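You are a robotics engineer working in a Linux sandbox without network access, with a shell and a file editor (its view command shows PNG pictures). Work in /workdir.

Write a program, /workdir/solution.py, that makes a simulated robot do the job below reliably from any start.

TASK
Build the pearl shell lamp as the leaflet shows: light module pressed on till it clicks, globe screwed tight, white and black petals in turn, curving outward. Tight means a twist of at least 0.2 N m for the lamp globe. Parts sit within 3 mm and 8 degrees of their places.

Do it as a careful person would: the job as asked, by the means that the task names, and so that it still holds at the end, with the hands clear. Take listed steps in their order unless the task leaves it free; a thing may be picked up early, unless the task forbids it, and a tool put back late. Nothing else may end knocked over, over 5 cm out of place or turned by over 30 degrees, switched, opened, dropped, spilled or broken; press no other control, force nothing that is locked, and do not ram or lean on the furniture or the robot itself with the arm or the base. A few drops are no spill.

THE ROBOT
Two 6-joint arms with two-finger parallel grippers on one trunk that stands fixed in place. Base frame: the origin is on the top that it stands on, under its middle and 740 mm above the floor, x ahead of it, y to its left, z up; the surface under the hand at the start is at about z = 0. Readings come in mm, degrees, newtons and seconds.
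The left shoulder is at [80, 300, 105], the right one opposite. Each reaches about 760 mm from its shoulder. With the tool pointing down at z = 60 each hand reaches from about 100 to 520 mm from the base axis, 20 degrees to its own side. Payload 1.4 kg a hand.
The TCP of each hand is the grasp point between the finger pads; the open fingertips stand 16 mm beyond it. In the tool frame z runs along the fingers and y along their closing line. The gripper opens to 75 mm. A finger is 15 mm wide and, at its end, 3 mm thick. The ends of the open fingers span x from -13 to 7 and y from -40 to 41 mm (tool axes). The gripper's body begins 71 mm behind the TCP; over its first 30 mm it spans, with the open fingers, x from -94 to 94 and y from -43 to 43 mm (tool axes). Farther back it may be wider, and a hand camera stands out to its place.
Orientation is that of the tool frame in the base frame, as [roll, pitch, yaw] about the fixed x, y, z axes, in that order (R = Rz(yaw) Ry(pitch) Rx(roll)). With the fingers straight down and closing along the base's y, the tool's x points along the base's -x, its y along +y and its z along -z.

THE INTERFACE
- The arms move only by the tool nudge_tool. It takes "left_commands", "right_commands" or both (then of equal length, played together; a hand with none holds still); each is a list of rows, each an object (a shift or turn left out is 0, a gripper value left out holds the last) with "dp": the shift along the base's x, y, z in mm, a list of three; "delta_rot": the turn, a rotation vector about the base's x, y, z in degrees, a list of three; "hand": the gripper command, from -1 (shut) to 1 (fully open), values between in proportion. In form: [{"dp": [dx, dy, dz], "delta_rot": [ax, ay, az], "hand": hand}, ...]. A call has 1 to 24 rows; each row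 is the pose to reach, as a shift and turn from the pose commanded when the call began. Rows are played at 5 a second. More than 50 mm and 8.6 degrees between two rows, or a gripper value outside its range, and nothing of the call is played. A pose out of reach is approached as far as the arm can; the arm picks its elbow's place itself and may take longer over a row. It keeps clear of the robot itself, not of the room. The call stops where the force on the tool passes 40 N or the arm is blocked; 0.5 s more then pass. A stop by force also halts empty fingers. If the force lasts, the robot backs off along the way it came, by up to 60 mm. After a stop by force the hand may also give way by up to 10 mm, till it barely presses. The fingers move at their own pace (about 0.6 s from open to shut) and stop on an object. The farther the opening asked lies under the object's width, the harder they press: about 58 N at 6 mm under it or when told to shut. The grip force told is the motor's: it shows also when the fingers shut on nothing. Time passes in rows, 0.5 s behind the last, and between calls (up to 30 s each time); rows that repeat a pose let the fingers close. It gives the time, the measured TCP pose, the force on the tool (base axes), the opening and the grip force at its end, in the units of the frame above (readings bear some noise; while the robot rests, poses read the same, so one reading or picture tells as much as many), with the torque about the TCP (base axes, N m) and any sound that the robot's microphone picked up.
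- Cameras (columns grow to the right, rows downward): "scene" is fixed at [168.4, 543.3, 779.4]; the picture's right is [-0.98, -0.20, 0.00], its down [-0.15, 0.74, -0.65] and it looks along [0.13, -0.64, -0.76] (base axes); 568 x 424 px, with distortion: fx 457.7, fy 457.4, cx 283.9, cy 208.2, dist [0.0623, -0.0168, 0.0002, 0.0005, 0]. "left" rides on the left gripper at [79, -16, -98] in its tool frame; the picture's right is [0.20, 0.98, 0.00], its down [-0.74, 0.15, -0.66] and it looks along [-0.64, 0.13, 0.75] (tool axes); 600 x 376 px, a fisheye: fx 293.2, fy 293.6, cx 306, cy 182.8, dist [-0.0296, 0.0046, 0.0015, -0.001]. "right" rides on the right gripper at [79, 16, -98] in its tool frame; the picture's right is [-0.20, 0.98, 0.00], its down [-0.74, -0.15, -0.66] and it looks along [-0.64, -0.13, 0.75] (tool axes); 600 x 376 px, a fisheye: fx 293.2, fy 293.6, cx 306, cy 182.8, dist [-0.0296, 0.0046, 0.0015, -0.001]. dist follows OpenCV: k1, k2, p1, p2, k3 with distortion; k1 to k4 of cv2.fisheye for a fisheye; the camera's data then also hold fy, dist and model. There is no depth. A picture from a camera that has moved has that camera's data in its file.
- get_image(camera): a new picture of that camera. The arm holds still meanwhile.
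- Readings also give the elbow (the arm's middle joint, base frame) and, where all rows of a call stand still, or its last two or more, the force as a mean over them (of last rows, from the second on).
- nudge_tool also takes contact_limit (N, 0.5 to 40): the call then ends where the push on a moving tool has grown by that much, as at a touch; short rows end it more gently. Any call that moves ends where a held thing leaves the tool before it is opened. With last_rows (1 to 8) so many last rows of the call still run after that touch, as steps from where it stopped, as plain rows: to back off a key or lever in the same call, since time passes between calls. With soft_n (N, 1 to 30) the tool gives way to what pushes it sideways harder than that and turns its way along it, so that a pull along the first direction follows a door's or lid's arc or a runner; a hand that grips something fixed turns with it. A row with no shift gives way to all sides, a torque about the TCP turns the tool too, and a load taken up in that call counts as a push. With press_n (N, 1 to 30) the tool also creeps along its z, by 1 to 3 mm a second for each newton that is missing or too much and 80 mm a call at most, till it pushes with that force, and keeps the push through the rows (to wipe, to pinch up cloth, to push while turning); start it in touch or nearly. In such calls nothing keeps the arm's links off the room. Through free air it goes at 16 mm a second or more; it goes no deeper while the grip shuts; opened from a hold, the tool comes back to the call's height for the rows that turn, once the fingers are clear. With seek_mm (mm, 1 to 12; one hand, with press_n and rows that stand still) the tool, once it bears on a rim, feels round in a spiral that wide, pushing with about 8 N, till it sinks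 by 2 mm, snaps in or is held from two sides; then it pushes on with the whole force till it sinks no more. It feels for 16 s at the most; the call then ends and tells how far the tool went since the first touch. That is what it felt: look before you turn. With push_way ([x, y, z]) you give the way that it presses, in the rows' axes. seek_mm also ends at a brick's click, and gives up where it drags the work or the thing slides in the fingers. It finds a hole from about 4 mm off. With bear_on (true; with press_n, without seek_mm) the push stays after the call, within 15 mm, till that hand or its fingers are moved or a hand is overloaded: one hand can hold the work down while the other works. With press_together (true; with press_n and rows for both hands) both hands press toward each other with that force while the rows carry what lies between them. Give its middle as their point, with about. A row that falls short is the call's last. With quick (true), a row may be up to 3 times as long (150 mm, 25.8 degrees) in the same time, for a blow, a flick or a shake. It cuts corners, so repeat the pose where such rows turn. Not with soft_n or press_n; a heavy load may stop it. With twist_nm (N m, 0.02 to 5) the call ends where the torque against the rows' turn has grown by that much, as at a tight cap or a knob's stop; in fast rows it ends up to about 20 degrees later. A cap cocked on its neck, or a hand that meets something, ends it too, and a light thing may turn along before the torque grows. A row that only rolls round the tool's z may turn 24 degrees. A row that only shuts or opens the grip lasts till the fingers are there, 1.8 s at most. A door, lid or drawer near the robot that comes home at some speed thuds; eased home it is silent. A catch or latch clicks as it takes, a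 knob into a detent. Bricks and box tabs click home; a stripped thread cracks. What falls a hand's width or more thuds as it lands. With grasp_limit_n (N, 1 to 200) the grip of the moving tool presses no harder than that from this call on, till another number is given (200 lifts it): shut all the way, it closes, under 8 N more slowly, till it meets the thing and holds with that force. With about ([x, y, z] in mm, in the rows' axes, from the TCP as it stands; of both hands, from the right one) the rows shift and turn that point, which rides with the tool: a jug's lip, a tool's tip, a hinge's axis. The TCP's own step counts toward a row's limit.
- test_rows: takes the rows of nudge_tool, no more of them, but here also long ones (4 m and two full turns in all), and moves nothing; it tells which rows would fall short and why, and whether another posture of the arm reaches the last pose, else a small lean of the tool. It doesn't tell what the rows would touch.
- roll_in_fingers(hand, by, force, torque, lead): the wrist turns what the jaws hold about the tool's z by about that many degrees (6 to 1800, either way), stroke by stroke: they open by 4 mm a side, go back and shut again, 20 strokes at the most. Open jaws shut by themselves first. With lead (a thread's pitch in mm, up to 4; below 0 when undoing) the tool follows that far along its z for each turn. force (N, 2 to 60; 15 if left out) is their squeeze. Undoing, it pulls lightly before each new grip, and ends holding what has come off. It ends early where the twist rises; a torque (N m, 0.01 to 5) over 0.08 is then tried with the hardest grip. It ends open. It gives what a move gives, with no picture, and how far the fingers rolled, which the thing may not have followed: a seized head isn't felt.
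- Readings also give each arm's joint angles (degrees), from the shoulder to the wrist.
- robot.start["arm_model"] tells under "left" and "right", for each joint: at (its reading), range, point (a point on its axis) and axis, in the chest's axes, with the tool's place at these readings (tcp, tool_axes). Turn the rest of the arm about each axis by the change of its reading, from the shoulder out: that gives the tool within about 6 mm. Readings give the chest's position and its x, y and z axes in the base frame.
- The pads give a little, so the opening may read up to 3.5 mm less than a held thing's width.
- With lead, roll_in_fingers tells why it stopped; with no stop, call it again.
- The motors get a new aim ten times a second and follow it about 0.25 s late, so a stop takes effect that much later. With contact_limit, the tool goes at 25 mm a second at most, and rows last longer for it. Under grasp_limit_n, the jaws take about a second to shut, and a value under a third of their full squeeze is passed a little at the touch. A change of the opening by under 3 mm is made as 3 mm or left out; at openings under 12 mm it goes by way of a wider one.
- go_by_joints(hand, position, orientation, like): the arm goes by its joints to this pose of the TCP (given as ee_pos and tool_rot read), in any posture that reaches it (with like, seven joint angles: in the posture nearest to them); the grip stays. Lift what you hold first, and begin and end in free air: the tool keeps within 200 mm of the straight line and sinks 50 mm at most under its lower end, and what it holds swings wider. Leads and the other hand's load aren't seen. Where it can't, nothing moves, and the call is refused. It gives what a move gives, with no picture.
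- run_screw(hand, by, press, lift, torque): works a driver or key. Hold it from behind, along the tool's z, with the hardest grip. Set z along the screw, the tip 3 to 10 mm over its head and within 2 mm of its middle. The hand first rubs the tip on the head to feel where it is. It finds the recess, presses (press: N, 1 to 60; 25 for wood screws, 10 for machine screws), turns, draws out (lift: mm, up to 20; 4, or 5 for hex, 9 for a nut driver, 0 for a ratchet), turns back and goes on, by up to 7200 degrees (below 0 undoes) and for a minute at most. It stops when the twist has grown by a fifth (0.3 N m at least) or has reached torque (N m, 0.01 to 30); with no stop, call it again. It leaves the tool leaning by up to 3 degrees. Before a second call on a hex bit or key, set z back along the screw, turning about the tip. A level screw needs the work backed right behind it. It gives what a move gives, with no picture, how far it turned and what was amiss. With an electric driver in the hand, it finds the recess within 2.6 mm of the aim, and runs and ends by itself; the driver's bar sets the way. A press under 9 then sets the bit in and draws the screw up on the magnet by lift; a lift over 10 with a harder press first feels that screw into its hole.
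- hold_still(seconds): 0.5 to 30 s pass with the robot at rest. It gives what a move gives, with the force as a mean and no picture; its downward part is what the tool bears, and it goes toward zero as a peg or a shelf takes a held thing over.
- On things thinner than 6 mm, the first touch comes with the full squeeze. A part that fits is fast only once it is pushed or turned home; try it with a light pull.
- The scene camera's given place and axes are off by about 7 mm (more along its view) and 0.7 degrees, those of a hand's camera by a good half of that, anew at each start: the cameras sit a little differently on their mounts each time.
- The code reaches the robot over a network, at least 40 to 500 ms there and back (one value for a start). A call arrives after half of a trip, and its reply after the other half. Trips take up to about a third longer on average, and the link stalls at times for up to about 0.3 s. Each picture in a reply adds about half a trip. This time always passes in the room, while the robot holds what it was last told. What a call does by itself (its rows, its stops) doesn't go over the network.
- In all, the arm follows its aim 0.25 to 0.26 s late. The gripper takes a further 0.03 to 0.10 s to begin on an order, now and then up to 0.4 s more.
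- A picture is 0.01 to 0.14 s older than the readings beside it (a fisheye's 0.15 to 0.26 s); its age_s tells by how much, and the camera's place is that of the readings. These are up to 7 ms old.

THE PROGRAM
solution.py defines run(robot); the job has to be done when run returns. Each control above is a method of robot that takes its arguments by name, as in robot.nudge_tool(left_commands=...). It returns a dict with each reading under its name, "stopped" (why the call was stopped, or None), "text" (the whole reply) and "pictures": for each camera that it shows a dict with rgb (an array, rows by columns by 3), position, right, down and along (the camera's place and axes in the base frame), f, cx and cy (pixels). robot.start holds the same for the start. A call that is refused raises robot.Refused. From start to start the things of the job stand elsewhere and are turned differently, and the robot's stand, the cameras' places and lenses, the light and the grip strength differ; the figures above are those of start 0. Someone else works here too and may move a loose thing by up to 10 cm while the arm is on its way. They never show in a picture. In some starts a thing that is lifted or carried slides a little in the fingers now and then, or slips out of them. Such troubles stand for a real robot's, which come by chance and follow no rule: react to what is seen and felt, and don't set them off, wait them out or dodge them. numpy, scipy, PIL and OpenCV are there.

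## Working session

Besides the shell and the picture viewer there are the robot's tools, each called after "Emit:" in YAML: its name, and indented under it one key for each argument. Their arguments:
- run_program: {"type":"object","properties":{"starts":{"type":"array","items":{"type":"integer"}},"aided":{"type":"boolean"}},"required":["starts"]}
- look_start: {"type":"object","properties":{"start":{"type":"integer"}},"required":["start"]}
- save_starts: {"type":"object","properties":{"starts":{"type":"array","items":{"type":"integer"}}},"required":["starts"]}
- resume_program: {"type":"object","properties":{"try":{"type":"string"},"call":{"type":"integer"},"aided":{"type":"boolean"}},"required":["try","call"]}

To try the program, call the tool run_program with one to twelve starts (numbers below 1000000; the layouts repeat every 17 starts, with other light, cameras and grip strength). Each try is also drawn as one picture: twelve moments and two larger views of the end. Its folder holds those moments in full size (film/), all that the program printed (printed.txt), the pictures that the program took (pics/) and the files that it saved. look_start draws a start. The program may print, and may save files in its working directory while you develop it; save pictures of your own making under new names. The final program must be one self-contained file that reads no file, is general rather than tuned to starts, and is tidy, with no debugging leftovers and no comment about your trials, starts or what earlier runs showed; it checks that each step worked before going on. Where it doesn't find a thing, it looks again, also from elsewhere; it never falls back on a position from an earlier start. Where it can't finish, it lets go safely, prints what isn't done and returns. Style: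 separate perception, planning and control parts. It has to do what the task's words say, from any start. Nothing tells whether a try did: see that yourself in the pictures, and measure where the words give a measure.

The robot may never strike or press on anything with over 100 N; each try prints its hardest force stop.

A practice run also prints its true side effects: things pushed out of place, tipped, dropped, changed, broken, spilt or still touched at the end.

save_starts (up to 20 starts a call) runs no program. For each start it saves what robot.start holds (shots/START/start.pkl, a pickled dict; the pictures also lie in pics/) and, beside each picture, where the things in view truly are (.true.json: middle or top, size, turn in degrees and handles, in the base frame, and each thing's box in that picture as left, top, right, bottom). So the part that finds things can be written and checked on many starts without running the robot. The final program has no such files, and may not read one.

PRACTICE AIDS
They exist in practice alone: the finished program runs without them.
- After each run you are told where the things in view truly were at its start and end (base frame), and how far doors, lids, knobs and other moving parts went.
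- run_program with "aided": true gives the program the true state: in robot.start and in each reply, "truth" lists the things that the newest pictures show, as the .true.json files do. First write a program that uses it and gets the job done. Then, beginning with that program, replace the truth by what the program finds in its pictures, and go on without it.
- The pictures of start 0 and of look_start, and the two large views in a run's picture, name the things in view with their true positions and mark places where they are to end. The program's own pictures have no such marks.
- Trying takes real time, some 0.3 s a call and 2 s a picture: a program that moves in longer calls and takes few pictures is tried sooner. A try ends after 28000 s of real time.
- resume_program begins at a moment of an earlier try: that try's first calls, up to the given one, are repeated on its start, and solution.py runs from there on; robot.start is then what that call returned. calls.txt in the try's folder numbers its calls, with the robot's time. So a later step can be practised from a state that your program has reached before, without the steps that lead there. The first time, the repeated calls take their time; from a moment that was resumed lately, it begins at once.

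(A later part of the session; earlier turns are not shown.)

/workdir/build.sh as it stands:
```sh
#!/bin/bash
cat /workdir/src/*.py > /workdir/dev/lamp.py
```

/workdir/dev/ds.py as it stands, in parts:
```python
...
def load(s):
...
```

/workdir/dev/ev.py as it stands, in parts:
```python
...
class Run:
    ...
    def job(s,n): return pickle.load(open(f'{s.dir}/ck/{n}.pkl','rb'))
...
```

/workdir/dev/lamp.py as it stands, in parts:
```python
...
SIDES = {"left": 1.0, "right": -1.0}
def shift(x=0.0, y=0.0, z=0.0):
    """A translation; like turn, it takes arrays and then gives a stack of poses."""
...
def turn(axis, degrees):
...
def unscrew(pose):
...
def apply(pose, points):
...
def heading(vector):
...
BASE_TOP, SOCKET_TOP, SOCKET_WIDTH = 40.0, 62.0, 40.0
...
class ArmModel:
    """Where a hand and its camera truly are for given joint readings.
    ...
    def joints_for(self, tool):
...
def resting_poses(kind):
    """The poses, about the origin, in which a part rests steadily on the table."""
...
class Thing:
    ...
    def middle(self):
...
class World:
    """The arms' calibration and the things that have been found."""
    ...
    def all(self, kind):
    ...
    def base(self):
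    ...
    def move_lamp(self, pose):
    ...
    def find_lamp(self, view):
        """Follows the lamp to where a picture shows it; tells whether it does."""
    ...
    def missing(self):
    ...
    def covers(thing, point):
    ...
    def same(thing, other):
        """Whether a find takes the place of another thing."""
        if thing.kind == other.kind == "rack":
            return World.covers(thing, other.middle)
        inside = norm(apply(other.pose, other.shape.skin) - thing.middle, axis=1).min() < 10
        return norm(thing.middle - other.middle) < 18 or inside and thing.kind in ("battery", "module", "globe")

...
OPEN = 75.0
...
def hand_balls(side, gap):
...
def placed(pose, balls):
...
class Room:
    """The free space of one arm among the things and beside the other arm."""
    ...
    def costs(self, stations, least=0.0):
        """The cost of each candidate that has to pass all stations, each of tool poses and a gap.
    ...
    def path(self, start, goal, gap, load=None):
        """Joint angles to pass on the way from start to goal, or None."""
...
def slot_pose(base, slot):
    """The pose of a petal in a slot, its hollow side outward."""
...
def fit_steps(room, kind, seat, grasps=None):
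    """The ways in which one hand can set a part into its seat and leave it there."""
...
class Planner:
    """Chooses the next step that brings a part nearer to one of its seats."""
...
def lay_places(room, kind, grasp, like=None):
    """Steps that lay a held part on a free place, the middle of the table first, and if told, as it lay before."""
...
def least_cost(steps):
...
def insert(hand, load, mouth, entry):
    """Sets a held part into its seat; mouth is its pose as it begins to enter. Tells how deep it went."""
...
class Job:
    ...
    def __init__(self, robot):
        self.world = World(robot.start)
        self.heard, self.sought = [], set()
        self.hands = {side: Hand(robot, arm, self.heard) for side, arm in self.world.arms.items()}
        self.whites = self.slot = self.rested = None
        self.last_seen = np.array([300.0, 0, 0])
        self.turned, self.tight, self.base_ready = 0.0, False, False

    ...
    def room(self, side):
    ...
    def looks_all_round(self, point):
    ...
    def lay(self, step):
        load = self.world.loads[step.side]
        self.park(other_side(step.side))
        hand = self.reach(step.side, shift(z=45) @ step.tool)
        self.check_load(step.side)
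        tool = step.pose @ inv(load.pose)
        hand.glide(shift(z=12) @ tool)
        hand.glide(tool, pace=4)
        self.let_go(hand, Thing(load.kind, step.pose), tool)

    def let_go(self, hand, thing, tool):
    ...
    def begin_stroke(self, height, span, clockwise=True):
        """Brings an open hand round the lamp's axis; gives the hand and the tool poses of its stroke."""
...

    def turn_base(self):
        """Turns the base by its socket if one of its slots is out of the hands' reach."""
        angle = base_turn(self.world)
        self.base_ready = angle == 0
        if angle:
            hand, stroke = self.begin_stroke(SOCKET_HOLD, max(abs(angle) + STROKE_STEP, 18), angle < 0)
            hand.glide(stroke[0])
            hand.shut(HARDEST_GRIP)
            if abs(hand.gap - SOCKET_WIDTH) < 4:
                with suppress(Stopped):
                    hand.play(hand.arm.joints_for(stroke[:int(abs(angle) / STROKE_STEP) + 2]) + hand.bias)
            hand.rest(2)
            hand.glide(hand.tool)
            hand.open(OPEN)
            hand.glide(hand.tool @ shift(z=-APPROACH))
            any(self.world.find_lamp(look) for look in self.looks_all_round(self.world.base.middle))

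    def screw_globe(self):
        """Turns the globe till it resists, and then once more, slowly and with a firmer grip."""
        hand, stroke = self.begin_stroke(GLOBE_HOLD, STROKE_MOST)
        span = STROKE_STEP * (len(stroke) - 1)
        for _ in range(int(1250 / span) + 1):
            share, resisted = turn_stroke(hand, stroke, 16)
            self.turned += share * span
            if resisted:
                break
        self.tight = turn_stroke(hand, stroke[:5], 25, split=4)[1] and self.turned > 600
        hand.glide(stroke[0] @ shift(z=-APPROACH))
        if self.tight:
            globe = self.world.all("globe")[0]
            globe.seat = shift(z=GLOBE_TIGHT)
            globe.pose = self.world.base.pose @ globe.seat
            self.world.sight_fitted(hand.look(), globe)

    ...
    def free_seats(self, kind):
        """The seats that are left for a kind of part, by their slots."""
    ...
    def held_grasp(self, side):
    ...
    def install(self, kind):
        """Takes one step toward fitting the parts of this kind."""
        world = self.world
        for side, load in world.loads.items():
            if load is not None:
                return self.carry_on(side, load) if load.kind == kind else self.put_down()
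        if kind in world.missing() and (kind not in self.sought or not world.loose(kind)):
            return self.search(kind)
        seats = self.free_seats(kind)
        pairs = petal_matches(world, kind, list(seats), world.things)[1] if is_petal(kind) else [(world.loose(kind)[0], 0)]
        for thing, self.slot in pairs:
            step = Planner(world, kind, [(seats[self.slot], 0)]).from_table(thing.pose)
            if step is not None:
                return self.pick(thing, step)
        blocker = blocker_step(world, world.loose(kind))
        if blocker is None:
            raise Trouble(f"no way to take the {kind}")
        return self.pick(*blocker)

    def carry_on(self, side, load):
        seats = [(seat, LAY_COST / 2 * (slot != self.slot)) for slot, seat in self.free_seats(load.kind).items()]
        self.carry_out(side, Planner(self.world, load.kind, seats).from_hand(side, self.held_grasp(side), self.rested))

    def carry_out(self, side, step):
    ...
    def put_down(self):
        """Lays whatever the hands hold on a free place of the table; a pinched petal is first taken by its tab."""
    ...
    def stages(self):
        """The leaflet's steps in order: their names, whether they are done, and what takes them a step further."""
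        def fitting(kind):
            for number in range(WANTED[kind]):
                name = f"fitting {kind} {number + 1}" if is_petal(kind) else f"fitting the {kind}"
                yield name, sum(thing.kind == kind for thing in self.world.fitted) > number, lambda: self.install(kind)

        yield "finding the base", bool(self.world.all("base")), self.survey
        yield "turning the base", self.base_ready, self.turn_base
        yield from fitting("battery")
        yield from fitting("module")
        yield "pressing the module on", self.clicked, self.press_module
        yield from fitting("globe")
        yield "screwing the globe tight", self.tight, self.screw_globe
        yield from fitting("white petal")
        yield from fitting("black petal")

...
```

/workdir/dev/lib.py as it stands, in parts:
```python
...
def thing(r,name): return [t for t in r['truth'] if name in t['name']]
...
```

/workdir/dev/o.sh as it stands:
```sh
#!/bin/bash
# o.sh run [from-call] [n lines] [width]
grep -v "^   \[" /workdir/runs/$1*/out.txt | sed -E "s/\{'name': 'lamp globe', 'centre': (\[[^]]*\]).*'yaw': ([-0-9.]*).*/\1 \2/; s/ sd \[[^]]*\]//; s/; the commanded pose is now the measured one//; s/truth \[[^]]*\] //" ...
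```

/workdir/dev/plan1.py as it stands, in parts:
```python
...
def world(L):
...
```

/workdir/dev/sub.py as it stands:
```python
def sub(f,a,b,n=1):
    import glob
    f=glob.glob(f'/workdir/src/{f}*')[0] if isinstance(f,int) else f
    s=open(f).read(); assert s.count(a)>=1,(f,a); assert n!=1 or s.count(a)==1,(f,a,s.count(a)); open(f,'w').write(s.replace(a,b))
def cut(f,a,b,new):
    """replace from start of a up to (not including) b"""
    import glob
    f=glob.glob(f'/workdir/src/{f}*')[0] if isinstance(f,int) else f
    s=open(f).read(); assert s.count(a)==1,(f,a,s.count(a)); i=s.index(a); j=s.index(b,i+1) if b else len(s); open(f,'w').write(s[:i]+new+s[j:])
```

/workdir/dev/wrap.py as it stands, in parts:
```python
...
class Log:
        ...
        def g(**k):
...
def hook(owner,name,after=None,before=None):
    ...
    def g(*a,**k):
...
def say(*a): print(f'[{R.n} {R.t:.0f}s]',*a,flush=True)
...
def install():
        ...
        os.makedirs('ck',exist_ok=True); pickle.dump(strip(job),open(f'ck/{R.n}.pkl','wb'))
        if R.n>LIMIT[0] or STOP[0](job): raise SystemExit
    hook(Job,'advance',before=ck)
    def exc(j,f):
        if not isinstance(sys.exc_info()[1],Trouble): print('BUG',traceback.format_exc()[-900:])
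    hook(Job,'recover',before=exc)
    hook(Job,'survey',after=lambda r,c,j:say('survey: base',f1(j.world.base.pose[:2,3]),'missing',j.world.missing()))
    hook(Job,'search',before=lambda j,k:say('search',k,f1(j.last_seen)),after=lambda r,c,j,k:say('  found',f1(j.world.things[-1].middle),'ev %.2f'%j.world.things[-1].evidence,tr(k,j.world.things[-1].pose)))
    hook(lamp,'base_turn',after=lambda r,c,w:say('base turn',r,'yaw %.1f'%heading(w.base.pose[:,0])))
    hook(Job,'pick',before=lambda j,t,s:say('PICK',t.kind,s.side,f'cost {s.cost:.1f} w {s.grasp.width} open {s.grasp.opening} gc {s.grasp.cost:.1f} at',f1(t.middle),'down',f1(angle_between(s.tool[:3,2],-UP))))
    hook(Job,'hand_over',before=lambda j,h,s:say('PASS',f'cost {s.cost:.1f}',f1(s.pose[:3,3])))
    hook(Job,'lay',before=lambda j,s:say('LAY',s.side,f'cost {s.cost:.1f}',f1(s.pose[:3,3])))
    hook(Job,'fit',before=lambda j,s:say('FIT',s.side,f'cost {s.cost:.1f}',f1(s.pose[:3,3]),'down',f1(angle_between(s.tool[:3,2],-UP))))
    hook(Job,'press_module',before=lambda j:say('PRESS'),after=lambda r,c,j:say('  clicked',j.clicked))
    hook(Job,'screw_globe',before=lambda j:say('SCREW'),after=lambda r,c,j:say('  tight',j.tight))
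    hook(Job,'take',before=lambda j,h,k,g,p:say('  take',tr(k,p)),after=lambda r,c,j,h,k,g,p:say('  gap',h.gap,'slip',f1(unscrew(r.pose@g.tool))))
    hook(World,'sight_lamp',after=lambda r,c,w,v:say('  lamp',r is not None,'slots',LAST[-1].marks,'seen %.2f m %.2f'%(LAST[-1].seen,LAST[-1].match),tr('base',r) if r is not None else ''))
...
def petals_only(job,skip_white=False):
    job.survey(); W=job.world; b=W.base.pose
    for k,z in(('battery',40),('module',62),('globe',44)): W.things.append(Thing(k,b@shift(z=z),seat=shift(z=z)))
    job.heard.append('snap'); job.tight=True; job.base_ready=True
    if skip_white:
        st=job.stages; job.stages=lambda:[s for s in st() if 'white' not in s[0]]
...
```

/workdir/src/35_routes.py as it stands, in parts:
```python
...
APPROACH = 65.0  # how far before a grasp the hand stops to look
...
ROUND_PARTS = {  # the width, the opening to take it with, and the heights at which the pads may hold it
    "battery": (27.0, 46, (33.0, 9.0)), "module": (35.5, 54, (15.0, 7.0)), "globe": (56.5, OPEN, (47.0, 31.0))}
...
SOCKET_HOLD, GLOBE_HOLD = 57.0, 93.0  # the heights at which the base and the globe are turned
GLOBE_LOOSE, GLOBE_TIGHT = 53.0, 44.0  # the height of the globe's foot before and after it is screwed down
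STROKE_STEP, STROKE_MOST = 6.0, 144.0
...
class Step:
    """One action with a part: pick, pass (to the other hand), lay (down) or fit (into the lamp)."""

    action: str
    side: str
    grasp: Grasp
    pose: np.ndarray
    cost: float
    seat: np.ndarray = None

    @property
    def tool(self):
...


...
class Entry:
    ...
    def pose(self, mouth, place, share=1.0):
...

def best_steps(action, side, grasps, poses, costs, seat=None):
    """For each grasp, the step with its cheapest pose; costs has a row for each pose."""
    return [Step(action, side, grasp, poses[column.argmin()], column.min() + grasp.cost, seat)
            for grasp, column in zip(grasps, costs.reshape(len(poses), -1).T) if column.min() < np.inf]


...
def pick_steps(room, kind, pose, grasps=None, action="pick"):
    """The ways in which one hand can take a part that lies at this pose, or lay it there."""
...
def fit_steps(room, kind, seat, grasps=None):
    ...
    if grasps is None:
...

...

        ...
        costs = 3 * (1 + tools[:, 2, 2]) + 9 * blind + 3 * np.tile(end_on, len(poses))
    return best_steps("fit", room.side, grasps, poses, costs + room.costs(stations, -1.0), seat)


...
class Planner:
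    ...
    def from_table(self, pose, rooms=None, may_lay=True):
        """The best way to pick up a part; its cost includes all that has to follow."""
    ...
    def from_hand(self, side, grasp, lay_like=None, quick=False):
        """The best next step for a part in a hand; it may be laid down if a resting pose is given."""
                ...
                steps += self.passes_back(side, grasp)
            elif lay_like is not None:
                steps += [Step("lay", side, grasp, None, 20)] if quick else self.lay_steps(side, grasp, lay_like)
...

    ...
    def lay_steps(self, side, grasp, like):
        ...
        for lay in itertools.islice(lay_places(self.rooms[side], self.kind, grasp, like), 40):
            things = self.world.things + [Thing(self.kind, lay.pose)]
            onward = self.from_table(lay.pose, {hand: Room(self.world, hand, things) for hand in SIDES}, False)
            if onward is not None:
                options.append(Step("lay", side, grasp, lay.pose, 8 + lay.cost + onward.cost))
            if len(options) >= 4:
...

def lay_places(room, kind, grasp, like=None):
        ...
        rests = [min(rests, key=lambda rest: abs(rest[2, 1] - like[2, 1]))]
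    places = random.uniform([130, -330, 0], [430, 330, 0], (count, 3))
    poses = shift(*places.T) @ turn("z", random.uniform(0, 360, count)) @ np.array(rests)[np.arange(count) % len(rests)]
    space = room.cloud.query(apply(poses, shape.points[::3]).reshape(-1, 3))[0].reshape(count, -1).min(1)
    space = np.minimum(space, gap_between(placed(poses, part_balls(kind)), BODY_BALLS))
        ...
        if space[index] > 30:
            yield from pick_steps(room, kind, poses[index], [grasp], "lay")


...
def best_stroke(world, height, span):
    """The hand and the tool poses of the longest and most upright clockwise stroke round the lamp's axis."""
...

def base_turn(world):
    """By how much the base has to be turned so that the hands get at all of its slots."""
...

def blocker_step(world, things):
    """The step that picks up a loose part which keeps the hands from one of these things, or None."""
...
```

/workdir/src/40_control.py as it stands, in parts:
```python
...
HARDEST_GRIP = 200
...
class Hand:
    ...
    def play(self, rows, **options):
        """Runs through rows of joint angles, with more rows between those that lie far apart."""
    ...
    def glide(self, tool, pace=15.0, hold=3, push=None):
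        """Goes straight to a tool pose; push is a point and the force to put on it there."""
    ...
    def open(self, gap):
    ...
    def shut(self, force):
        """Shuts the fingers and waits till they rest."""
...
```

View /workdir/view/a.png

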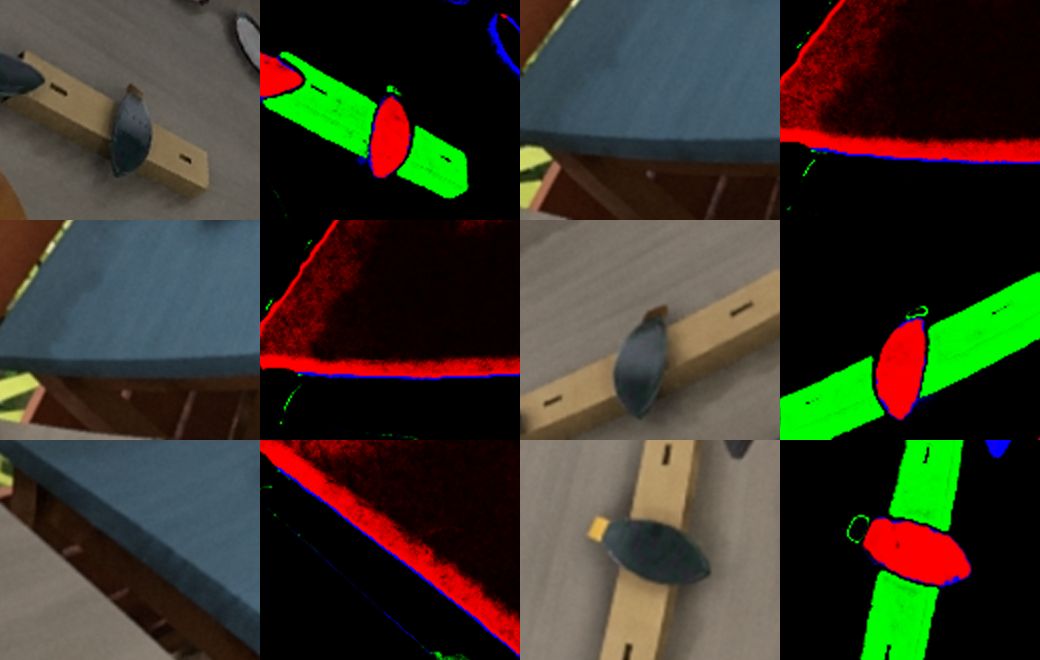

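```bash
cd /workdir; cat > /tmp/e7.py <<'EOF'
import sys; sys.path.insert(0,'/workdir/dev')
from sub import *
sub(25,'''        if thing.kind == other.kind == "rack":
            return World.covers(thing, other.middle)
''','''        if "rack" in (thing.kind, other.kind):
            return thing.kind == other.kind and World.covers(thing, other.middle)
''')
EOF
python3 /tmp/e7.py; ./build.sh; dev/o.sh 052_start155 578 12 200; ls runs/052_start155/ck | sort -n | tr '\n' ' '; cd dev;  cat > md4.py <<'EOF'
from ev import *
import time
R=Run('052_start155'); j=R.job(603); W=j.world; j.sought=set()
for t in W.things: print(t.kind,t.middle.round(),t.seat is not None)
side=[s for s,x in W.loads.items() if x][0]; load=W.loads[side]; g=j.held_grasp(side); print(side,load.width,unscrew(load.pose).round(1), 'rested',j.rested.round(2))
seats=[(seat,0) for slot,seat in j.free_seats(load.kind).items()]
P=Planner(W,load.kind,seats); print({s:[round(f.cost,1) for f in P.fits[s][:3]] for s in SIDES})
t=time.time(); L=list(itertools.islice(lay_places(P.rooms[side],load.kind,g,j.rested),40)); print(len(L),time.time()-t)
L2=list(itertools.islice(lay_places(P.rooms[side],load.kind,g),40)); print(len(L2))
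for rest in resting_poses(load.kind):
    T=rest@g.tool; print('tool z',T[:3,2].round(2),'low',apply(T,hand_balls(side,round(g.opening))[:,:3])[:,2].min().round(1), (placed(T,hand_balls(side,round(g.opening)))@[0,0,1,-1]).min().round(1))
EOF
export OMP_NUM_THREADS=1 OPENBLAS_NUM_THREADS=1; python3 md4.py
```

```text
[580 963s]  m56 h8  go 2.8,-0.1,-4.2 at 1.6,0.1,-2.1 r 7,14,-0 st -0.8,0.3,0.5 Fz 3 
[583 966s]  m54 h8  go 6.1,0.1,-6.1 at 1.6,0.1,-2.9 r 7,14,-0 st -1.2,0.6,0.8 Fz 4 
[585 969s]  m47 h8  go 1.6,0.1,-9.9 at 2.0,-0.4,-10.1 r 0,1,-0 st -1.4,-0.1,-0.1 Fz -3 
[587 971s]  m40 h8  go 2.0,-0.4,-17.0 at 1.9,-1.4,-10.8 r -0,0,-0 st -2.2,0.5,2.0 Fz 17 
[587 971s]   planted 10.8
[591 977s]   lamp True slots 2 seen 0.31 m 0.71 tilt 0 err [ 1.6 -0.7 1.9] dtilt 0.8
[591 977s]   fitted white petal [ 0.3 -0.1 2.1 -0.9 -2.2 -0.3] seen 0.85 m 0.57 tilt 4 err [-2.8 0.7 1. ] dtilt -4.0
[591 977s] PICK white petal left cost 27.2 w 41.5 open 60.5 gc 4.9 at [419.8 132.7 15.9] down 12.2
[598 988s]   take tilt 92 err [-0.4 1.3 -0.1] dtilt -0.6
[601 994s]   gap 41.1 slip [ 0.6 0. -0.6 -0. 0.1 -0. ]
[603 996s]   load own True 1 seen 0.75 q 0.91 step [ 1.6 1.1 -1. 0.6 -1.3 0.3] tilt 92 err [-1.3 -0.3 0.9] dtilt -0.2
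Trying again: no way on for the white petal.
0.pkl 42.pkl 57.pkl 72.pkl 82.pkl 100.pkl 110.pkl 130.pkl 140.pkl 150.pkl 166.pkl 182.pkl 250.pkl 261.pkl 277.pkl 365.pkl 403.pkl 415.pkl 431.pkl 445.pkl 464.pkl 480.pkl 494.pkl 496.pkl 498.pkl 500.pkl 502.pkl 504.pkl 506.pkl 508.pkl 510.pkl 529.pkl 546.pkl 591.pkl 603.pkl 604.pkl 605.pkl 606.pkl 607.pkl 608.pkl 609.pkl 610.pkl 611.pkl 612.pkl 613.pkl 614.pkl 615.pkl 616.pkl 617.pkl 618.pkl 619.pkl 620.pkl 621.pkl 622.pkl 623.pkl 624.pkl 625.pkl 626.pkl 627.pkl 628.pkl base [175. -71.  30.] False
rack [363. 219.   9.] False
rack [ 360. -321.    9.] False
black petal [ 213. -323.   11.] False
black petal [ 482. -208.   10.] False
black petal [ 363. -464.   16.] False
battery [175. -71.  60.] True
module [175. -71.  74.] True
globe [175. -71.  83.] True
white petal [205.  -3.  75.] True
white petal [ 218. -131.   75.] True
left 41.1 [-49.5 -36.5 -25.7 -75.8  74.8 -63.8] rested [[ -0.23   0.01  -0.97 467.23]
 [ -0.96   0.13   0.23 121.37]
 [  0.13   0.99  -0.03   2.75]
 [  0.     0.     0.     1.  ]]
{'left': [], 'right': []}
0 0.33614158630371094
0
tool z [-0.01  0.46 -0.89] low -4.0 -5.5
tool z [0.01 0.42 0.91] low -139.1 -172.1
```

```bash
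cd /workdir/dev; cat > md4.py <<'EOF'
from ev import *
R=Run('052_start155')
for n in (42,57,150,250,365,431,546,603):
    j=R.job(n); W=j.world; b=W.base.pose; o=[]
    bare=[Thing("base", b), Thing("globe", b @ shift(z=GLOBE_TIGHT))] + W.all("rack")
    for s in SIDES: W.mishaps[s]=np.zeros((0,6))
    for things in (bare,W.things):
        rooms=[Room(W,s,things) for s in SIDES]
        o.append([round(min(least_cost(fit_steps(r,'white petal',slot_pose(b,k))) for r in rooms),1) for k in range(6)])
    print(n,b[:2,3].round(),round(heading(b[:,0])),o,j.whites,{s:len(W.barred[s]) for s in SIDES})
EOF
export OMP_NUM_THREADS=1 OPENBLAS_NUM_THREADS=1; python3 md4.py | sed 's/np.float64//g'; grep -n "turn\|moved" ../runs/052_start155/out.txt | head
```

```text
42 [171. -78.] -72 [[(1.6), (2.3), (2.0), (2.4), 40.0, (1.4)], [(1.2), (2.0), (1.7), (2.3), 40.0, (1.0)]] None {'left': 0, 'right': 0}
57 [177. -71.] -57 [[(1.6), (2.6), (1.3), (2.2), 40.0, (1.4)], [(1.2), (2.3), (1.0), (2.1), 40.0, (1.1)]] None {'left': 0, 'right': 0}
150 [175. -72.] -54 [[(1.6), (2.5), (1.3), (2.2), 40.0, (1.4)], [(1.2), (2.1), (1.1), (2.1), 40.0, (1.1)]] None {'left': 0, 'right': 0}
250 [175. -71.] -54 [[(1.6), (2.4), (1.3), (2.2), 40.0, (1.4)], [(1.6), (2.4), (1.3), (2.2), 40.0, (1.4)]] None {'left': 0, 'right': 0}
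365 [175. -71.] -54 [[(1.6), (2.4), (1.3), (2.2), 40.0, (1.4)], [(1.6), (2.4), (1.3), (2.2), 40.0, (1.4)]] [0, 2, 4] {'left': 0, 'right': 0}
431 [175. -71.] -54 [[(1.6), (2.4), (1.3), (2.2), 40.0, (1.4)], [(1.6), (2.4), (1.7), (3.5), 40.0, (1.4)]] [0, 2, 4] {'left': 0, 'right': 0}
546 [175. -71.] -54 [[(1.6), (2.4), (1.3), (2.2), 40.0, (1.4)], [(1.6), (2.4), (1.7), (3.5), 40.0, (1.4)]] [0, 2, 4] {'left': 0, 'right': 0}
603 [175. -71.] -54 [[(1.6), (2.4), (1.3), (2.2), 40.0, (1.4)], [(2.0), (2.4), (1.7), (3.5), 40.0, (1.4)]] [0, 2, 4] {'left': 0, 'right': 0}
2:[42 55s] base turn 24 yaw -71.5
5:[57 95s] base turn 12 yaw -57.0
8:[72 118s] base turn 0 yaw -54.1
```

```bash
cd /workdir/dev; cat > md5.py <<'EOF'
from ev import *
import time
R=Run('052_start155'); j=R.job(42); W=j.world
for s in SIDES: W.mishaps[s]=np.zeros((0,6)); W.arms[s].values=ArmModel.EXPECTED.copy()
W.things=[Thing('base',shift(480,0))]
t=time.time()
for y in (0,40,80,120,180,250):
  for x in (150,175,200,230,300,360,390,420,450):
    b=shift(x,y); rooms=[Room(W,s,[Thing("base", b), Thing("globe", b @ shift(z=GLOBE_TIGHT))]) for s in SIDES]
    for r in rooms: r.wall=max(470,x+101)
    c=[min(least_cost(fit_steps(r,'white petal',slot_pose(b@turn('z',a),0))) for r in rooms) for a in range(-180,180,12)]
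    print('%3d %3d'%(x,y),''.join('#' if v>=40 else '+' if v>=10 else str(int(v)) if v>=3 else '.' for v in c),flush=True)
  print()
print(time.time()-t)
EOF
export OMP_NUM_THREADS=1 OPENBLAS_NUM_THREADS=1; python3 md5.py
```

```text
150   0 ##9433...................3349#
175   0 #+53.......................35+
200   0 743.........................34
230   0 3..............3..............
300   0 ..............343.............
360   0 ............3334333...........
390   0 ...........333474333..........
420   0 .........3333447443333........
450   0 ...3....333344676443333....3..

150  40 ###6333....................35#
175  40 #+74........................35
200  40 3533........................33
230  40 .3.............3..............
300  40 .............3333.............
360  40 ...........3334433............
390  40 .........3333446433...........
420  40 ........333334564433..........
450  40 ...33...33334467543333........

150  80 ###7333.....................9#
175  80 ##75.........................#
200  80 .343...........3..............
230  80 ..............333.............
300  80 ............33343.............
360  80 .........333334543............
390  80 .........3333446433...........
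420  80 .......3333344665333..........
450  80 .....3333444456974333.........

150 120 #+#63..........33........9..36
175 120 #.34..........333............3
200 120 ..............333.............
230 120 .............3333.............
300 120 ..........33334453............
360 120 .........333344653............
390 120 ........33344456633...........
420 120 .......3344445677433..........
450 120 ......333444466#7433..........

150 180 ##+43.3....33333456###########
175 180 #843..3....3333445748+########
200 180 84....7....33334464.3.335+##+#
230 180 33....33..333344553........3..
300 180 ........33334446653...........
360 180 ........34444466#53...........
390 180 ........33444668#53...........
420 180 ........3345567##533..........
450 180 ........335666###633..........

150 250 ###+44####54444466############
175 250 ###446####84444467############
200 250 #5444+####44444568############
230 250 64443.34+54444466##9533368####
300 250 .........3545566##63..........
360 250 .........346667###53..........
390 250 .........33666####53..........
420 250 .........33668####53..........
450 250 .........3368#####533.........

48.33725833892822
```

```bash
cd /workdir; grep -n "step.seat\|\.seat\b" src/35_routes.py src/40_control.py | head; cat > /tmp/e8.py <<'EOF'
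import sys; sys.path.insert(0,'/workdir/dev')
from sub import *
cut(35,'def base_turn(world):','def blocker_step','''def base_turn(world, angles, bearable):
    """By which of these angles to turn the base if one of its open slots costs the hands more than is bearable."""
    things = [world.base, Thing("globe", world.base.pose @ shift(z=GLOBE_TIGHT))] + world.all("rack")
    rooms = [Room(world, side, things) for side in SIDES]

    @lru_cache(maxsize=None)
    def slot_cost(angle):
        seat = slot_pose(world.base.pose @ turn("z", angle), 0)
        return min(least_cost(fit_steps(room, "white petal", seat)) for room in rooms)

    def cost(angle):
        hardest = [max(slot_cost((60 * slot + angle + off) % 360) for slot in world.open_slots) for off in (-4, 0, 4)]
        return np.average(hardest, weights=(1, 3, 1)) + 3 * (angle != 0) + abs(angle) / 30

    return 0 if cost(0) < bearable else min(angles, key=cost)


''')
cut(50,'    def turn_base(self):','    def screw_globe','''    def turn_base(self, angle):
        """Turns the base by its socket or, once that is covered, by the tight globe."""
        height, width = (GLOBE_HOLD, ROUND_PARTS["globe"][0]) if self.tight else (SOCKET_HOLD, SOCKET_WIDTH)
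        self.base_turns += 1
        hand, stroke = self.begin_stroke(height, max(abs(angle) + 2 * STROKE_STEP, 18), angle < 0)
        hand.glide(stroke[0])
        hand.shut(35 if self.tight else HARDEST_GRIP)
        if abs(hand.gap - width) < 5:
            with suppress(Stopped):
                hand.play(hand.arm.joints_for(stroke[:round(abs(angle) / STROKE_STEP) + 2]) + hand.bias)
        hand.rest(2)
        hand.glide(hand.tool)
        hand.open(OPEN)
        hand.glide(hand.tool @ shift(z=-APPROACH))
        self.world.move_lamp(self.world.base.pose @ turn("z", angle))
        any(self.world.find_lamp(look) for look in self.looks_all_round(self.world.base.middle))

''')
sub(50,'''        yield "turning the base", self.base_ready, self.turn_base
''','')
sub(50,'''self.turned, self.tight, self.base_ready = 0.0, False, False''','''self.turned, self.tight, self.base_turns = 0.0, False, 0''')
sub(50,'''        if kind in world.missing() and (kind''','''        angle = base_turn(world, range(-56, 1, 4), 25) if self.tight else base_turn(world, range(-28, 29, 4), 11)
        if angle and self.base_turns < 6:
            return self.turn_base(angle)
        if kind in world.missing() and (kind''')
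sub(50,'''        self.carry_out(side, Planner(self.world, load.kind, seats).from_hand(side, self.held_grasp(side), self.rested))
''','''        step = Planner(self.world, load.kind, seats).from_hand(side, self.held_grasp(side), self.rested)
        return self.put_down() if step is None else self.carry_out(side, step)
''')
sub(35,'''            elif lay_like is not None:''','''            elif lay_like is not None and any(self.fits.values()):''')
sub(35,'''    places = random.uniform([130, -330, 0], [430, 330, 0], (count, 3))
    poses = shift(*places.T) @ turn("z", random.uniform(0, 360, count)) @ np.array(rests)[np.arange(count) % len(rests)]
''','''    rests = np.array(rests)[np.arange(count) % len(rests)]
    fingers = placed(rests @ grasp.tool, hand_balls(room.side, round(grasp.opening)))
    drops = np.clip((fingers[..., 3] - fingers[..., 2]).max(1) + 1, 0, 10)
    places = random.uniform([130, -330, 0], [430, 330, 0], (count, 3))
    poses = shift(*places.T) @ turn("z", random.uniform(0, 360, count)) @ rests
''')
sub(35,'''            yield from pick_steps(room, kind, poses[index], [grasp], "lay")
''','''            for step in pick_steps(room, kind, shift(z=drops[index]) @ poses[index], [grasp], "lay"):
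                yield replace(step, seat=shift(z=-drops[index]) @ step.pose)
''')
sub(35,'''            things = self.world.things + [Thing(self.kind, lay.pose)]
            onward = self.from_table(lay.pose, ''','''            things = self.world.things + [Thing(self.kind, lay.seat)]
            onward = self.from_table(lay.seat, ''')
sub(35,'''options.append(Step("lay", side, grasp, lay.pose, 8 + lay.cost + onward.cost))''','''options.append(replace(lay, cost=8 + lay.cost + onward.cost))''')
sub(50,'''self.let_go(hand, Thing(load.kind, step.pose), tool)''','''self.let_go(hand, Thing(load.kind, step.seat), tool)''')
sub(35,'''    """One action with a part: pick, pass (to the other hand), lay (down) or fit (into the lamp)."""
''','''    """One action with a part: pick, pass (to the other hand), lay (down) or fit (into the lamp).

    A part that is laid down is let go at its pose and comes to rest at its seat.
    """
''')
sub(35,'''def best_steps(action, side, grasps, poses, costs, seat=None):''','''def best_steps(action, side, grasps, poses, costs):''')
sub(35,'''column.min() + grasp.cost, seat)''','''column.min() + grasp.cost)''')
sub(35,'''room.costs(stations, -1.0), seat)''','''room.costs(stations, -1.0))''')
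W='/workdir/dev/wrap.py'
sub(W,'''hook(lamp,'base_turn',after=lambda r,c,w:say('base turn',r,'yaw %.1f'%heading(w.base.pose[:,0])))''','''hook(Job,'turn_base',before=lambda j,a:say('base turn',a,'yaw %.1f'%heading(j.world.base.pose[:,0])),after=lambda r,c,j,a:say('  yaw now %.1f'%heading(j.world.base.pose[:,0])))''')
sub(W,'; job.base_ready=True','; job.base_turns=6')
EOF
python3 /tmp/e8.py; ./build.sh; grep -rn "\.seat" src/35_routes.py | head -5; cd dev; cat > md4.py <<'EOF'
from ev import *
import time
R=Run('052_start155')
for n in (42,57,150,603):
    j=R.job(n); W=j.world; t=time.time(); print(n,base_turn(W,range(-28,29,4),11),base_turn(W,range(-56,1,4),25),time.time()-t)
side='left'; g=j.held_grasp(side); L=list(itertools.islice(lay_places(j.room(side),'white petal',g),5)); print([(round(s.cost,1),round(s.pose[2,3]-s.seat[2,3],1)) for s in L])
print(best_stroke(W,GLOBE_HOLD,50)[0],len(best_stroke(W,GLOBE_HOLD,50)[1]))
for run in ('161','159','165','169'):
    W=Run('052_start'+run).job(42).world; t=time.time(); print(run,base_turn(W,range(-28,29,4),11),time.time()-t)
EOF
export OMP_NUM_THREADS=1 OPENBLAS_NUM_THREADS=1; python3 md4.py
```

```text
src/35_routes.py:390:        movable = other.seat is None and other.kind not in ("base", "rack") and other is not thing
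192:        self.world, self.kind, self.seats = world, kind, seats
224:            steps += [step for seat, extra in self.seats for step in self.priced(side, seat, extra, [grasp])]
289:            things = self.world.things + [Thing(self.kind, lay.seat)]
290:            onward = self.from_table(lay.seat, {hand: Room(self.world, hand, things) for hand in SIDES}, False)
400:        movable = other.seat is None and other.kind not in ("base", "rack") and other is not thing
42 -24 -24 4.383187770843506
57 20 -40 4.743352651596069
150 16 -44 4.632051467895508
603 16 -44 3.4185526371002197
[(np.float64(2.6), np.float64(6.5)), (np.float64(2.8), np.float64(6.5)), (np.float64(3.2), np.float64(6.5)), (np.float64(2.6), np.float64(6.5)), (np.float64(2.6), np.float64(6.5))]
right 9
161 0 0.45509910583496094
159 0 0.6180100440979004
165 0 0.5907163619995117
169 0 0.5129430294036865
```

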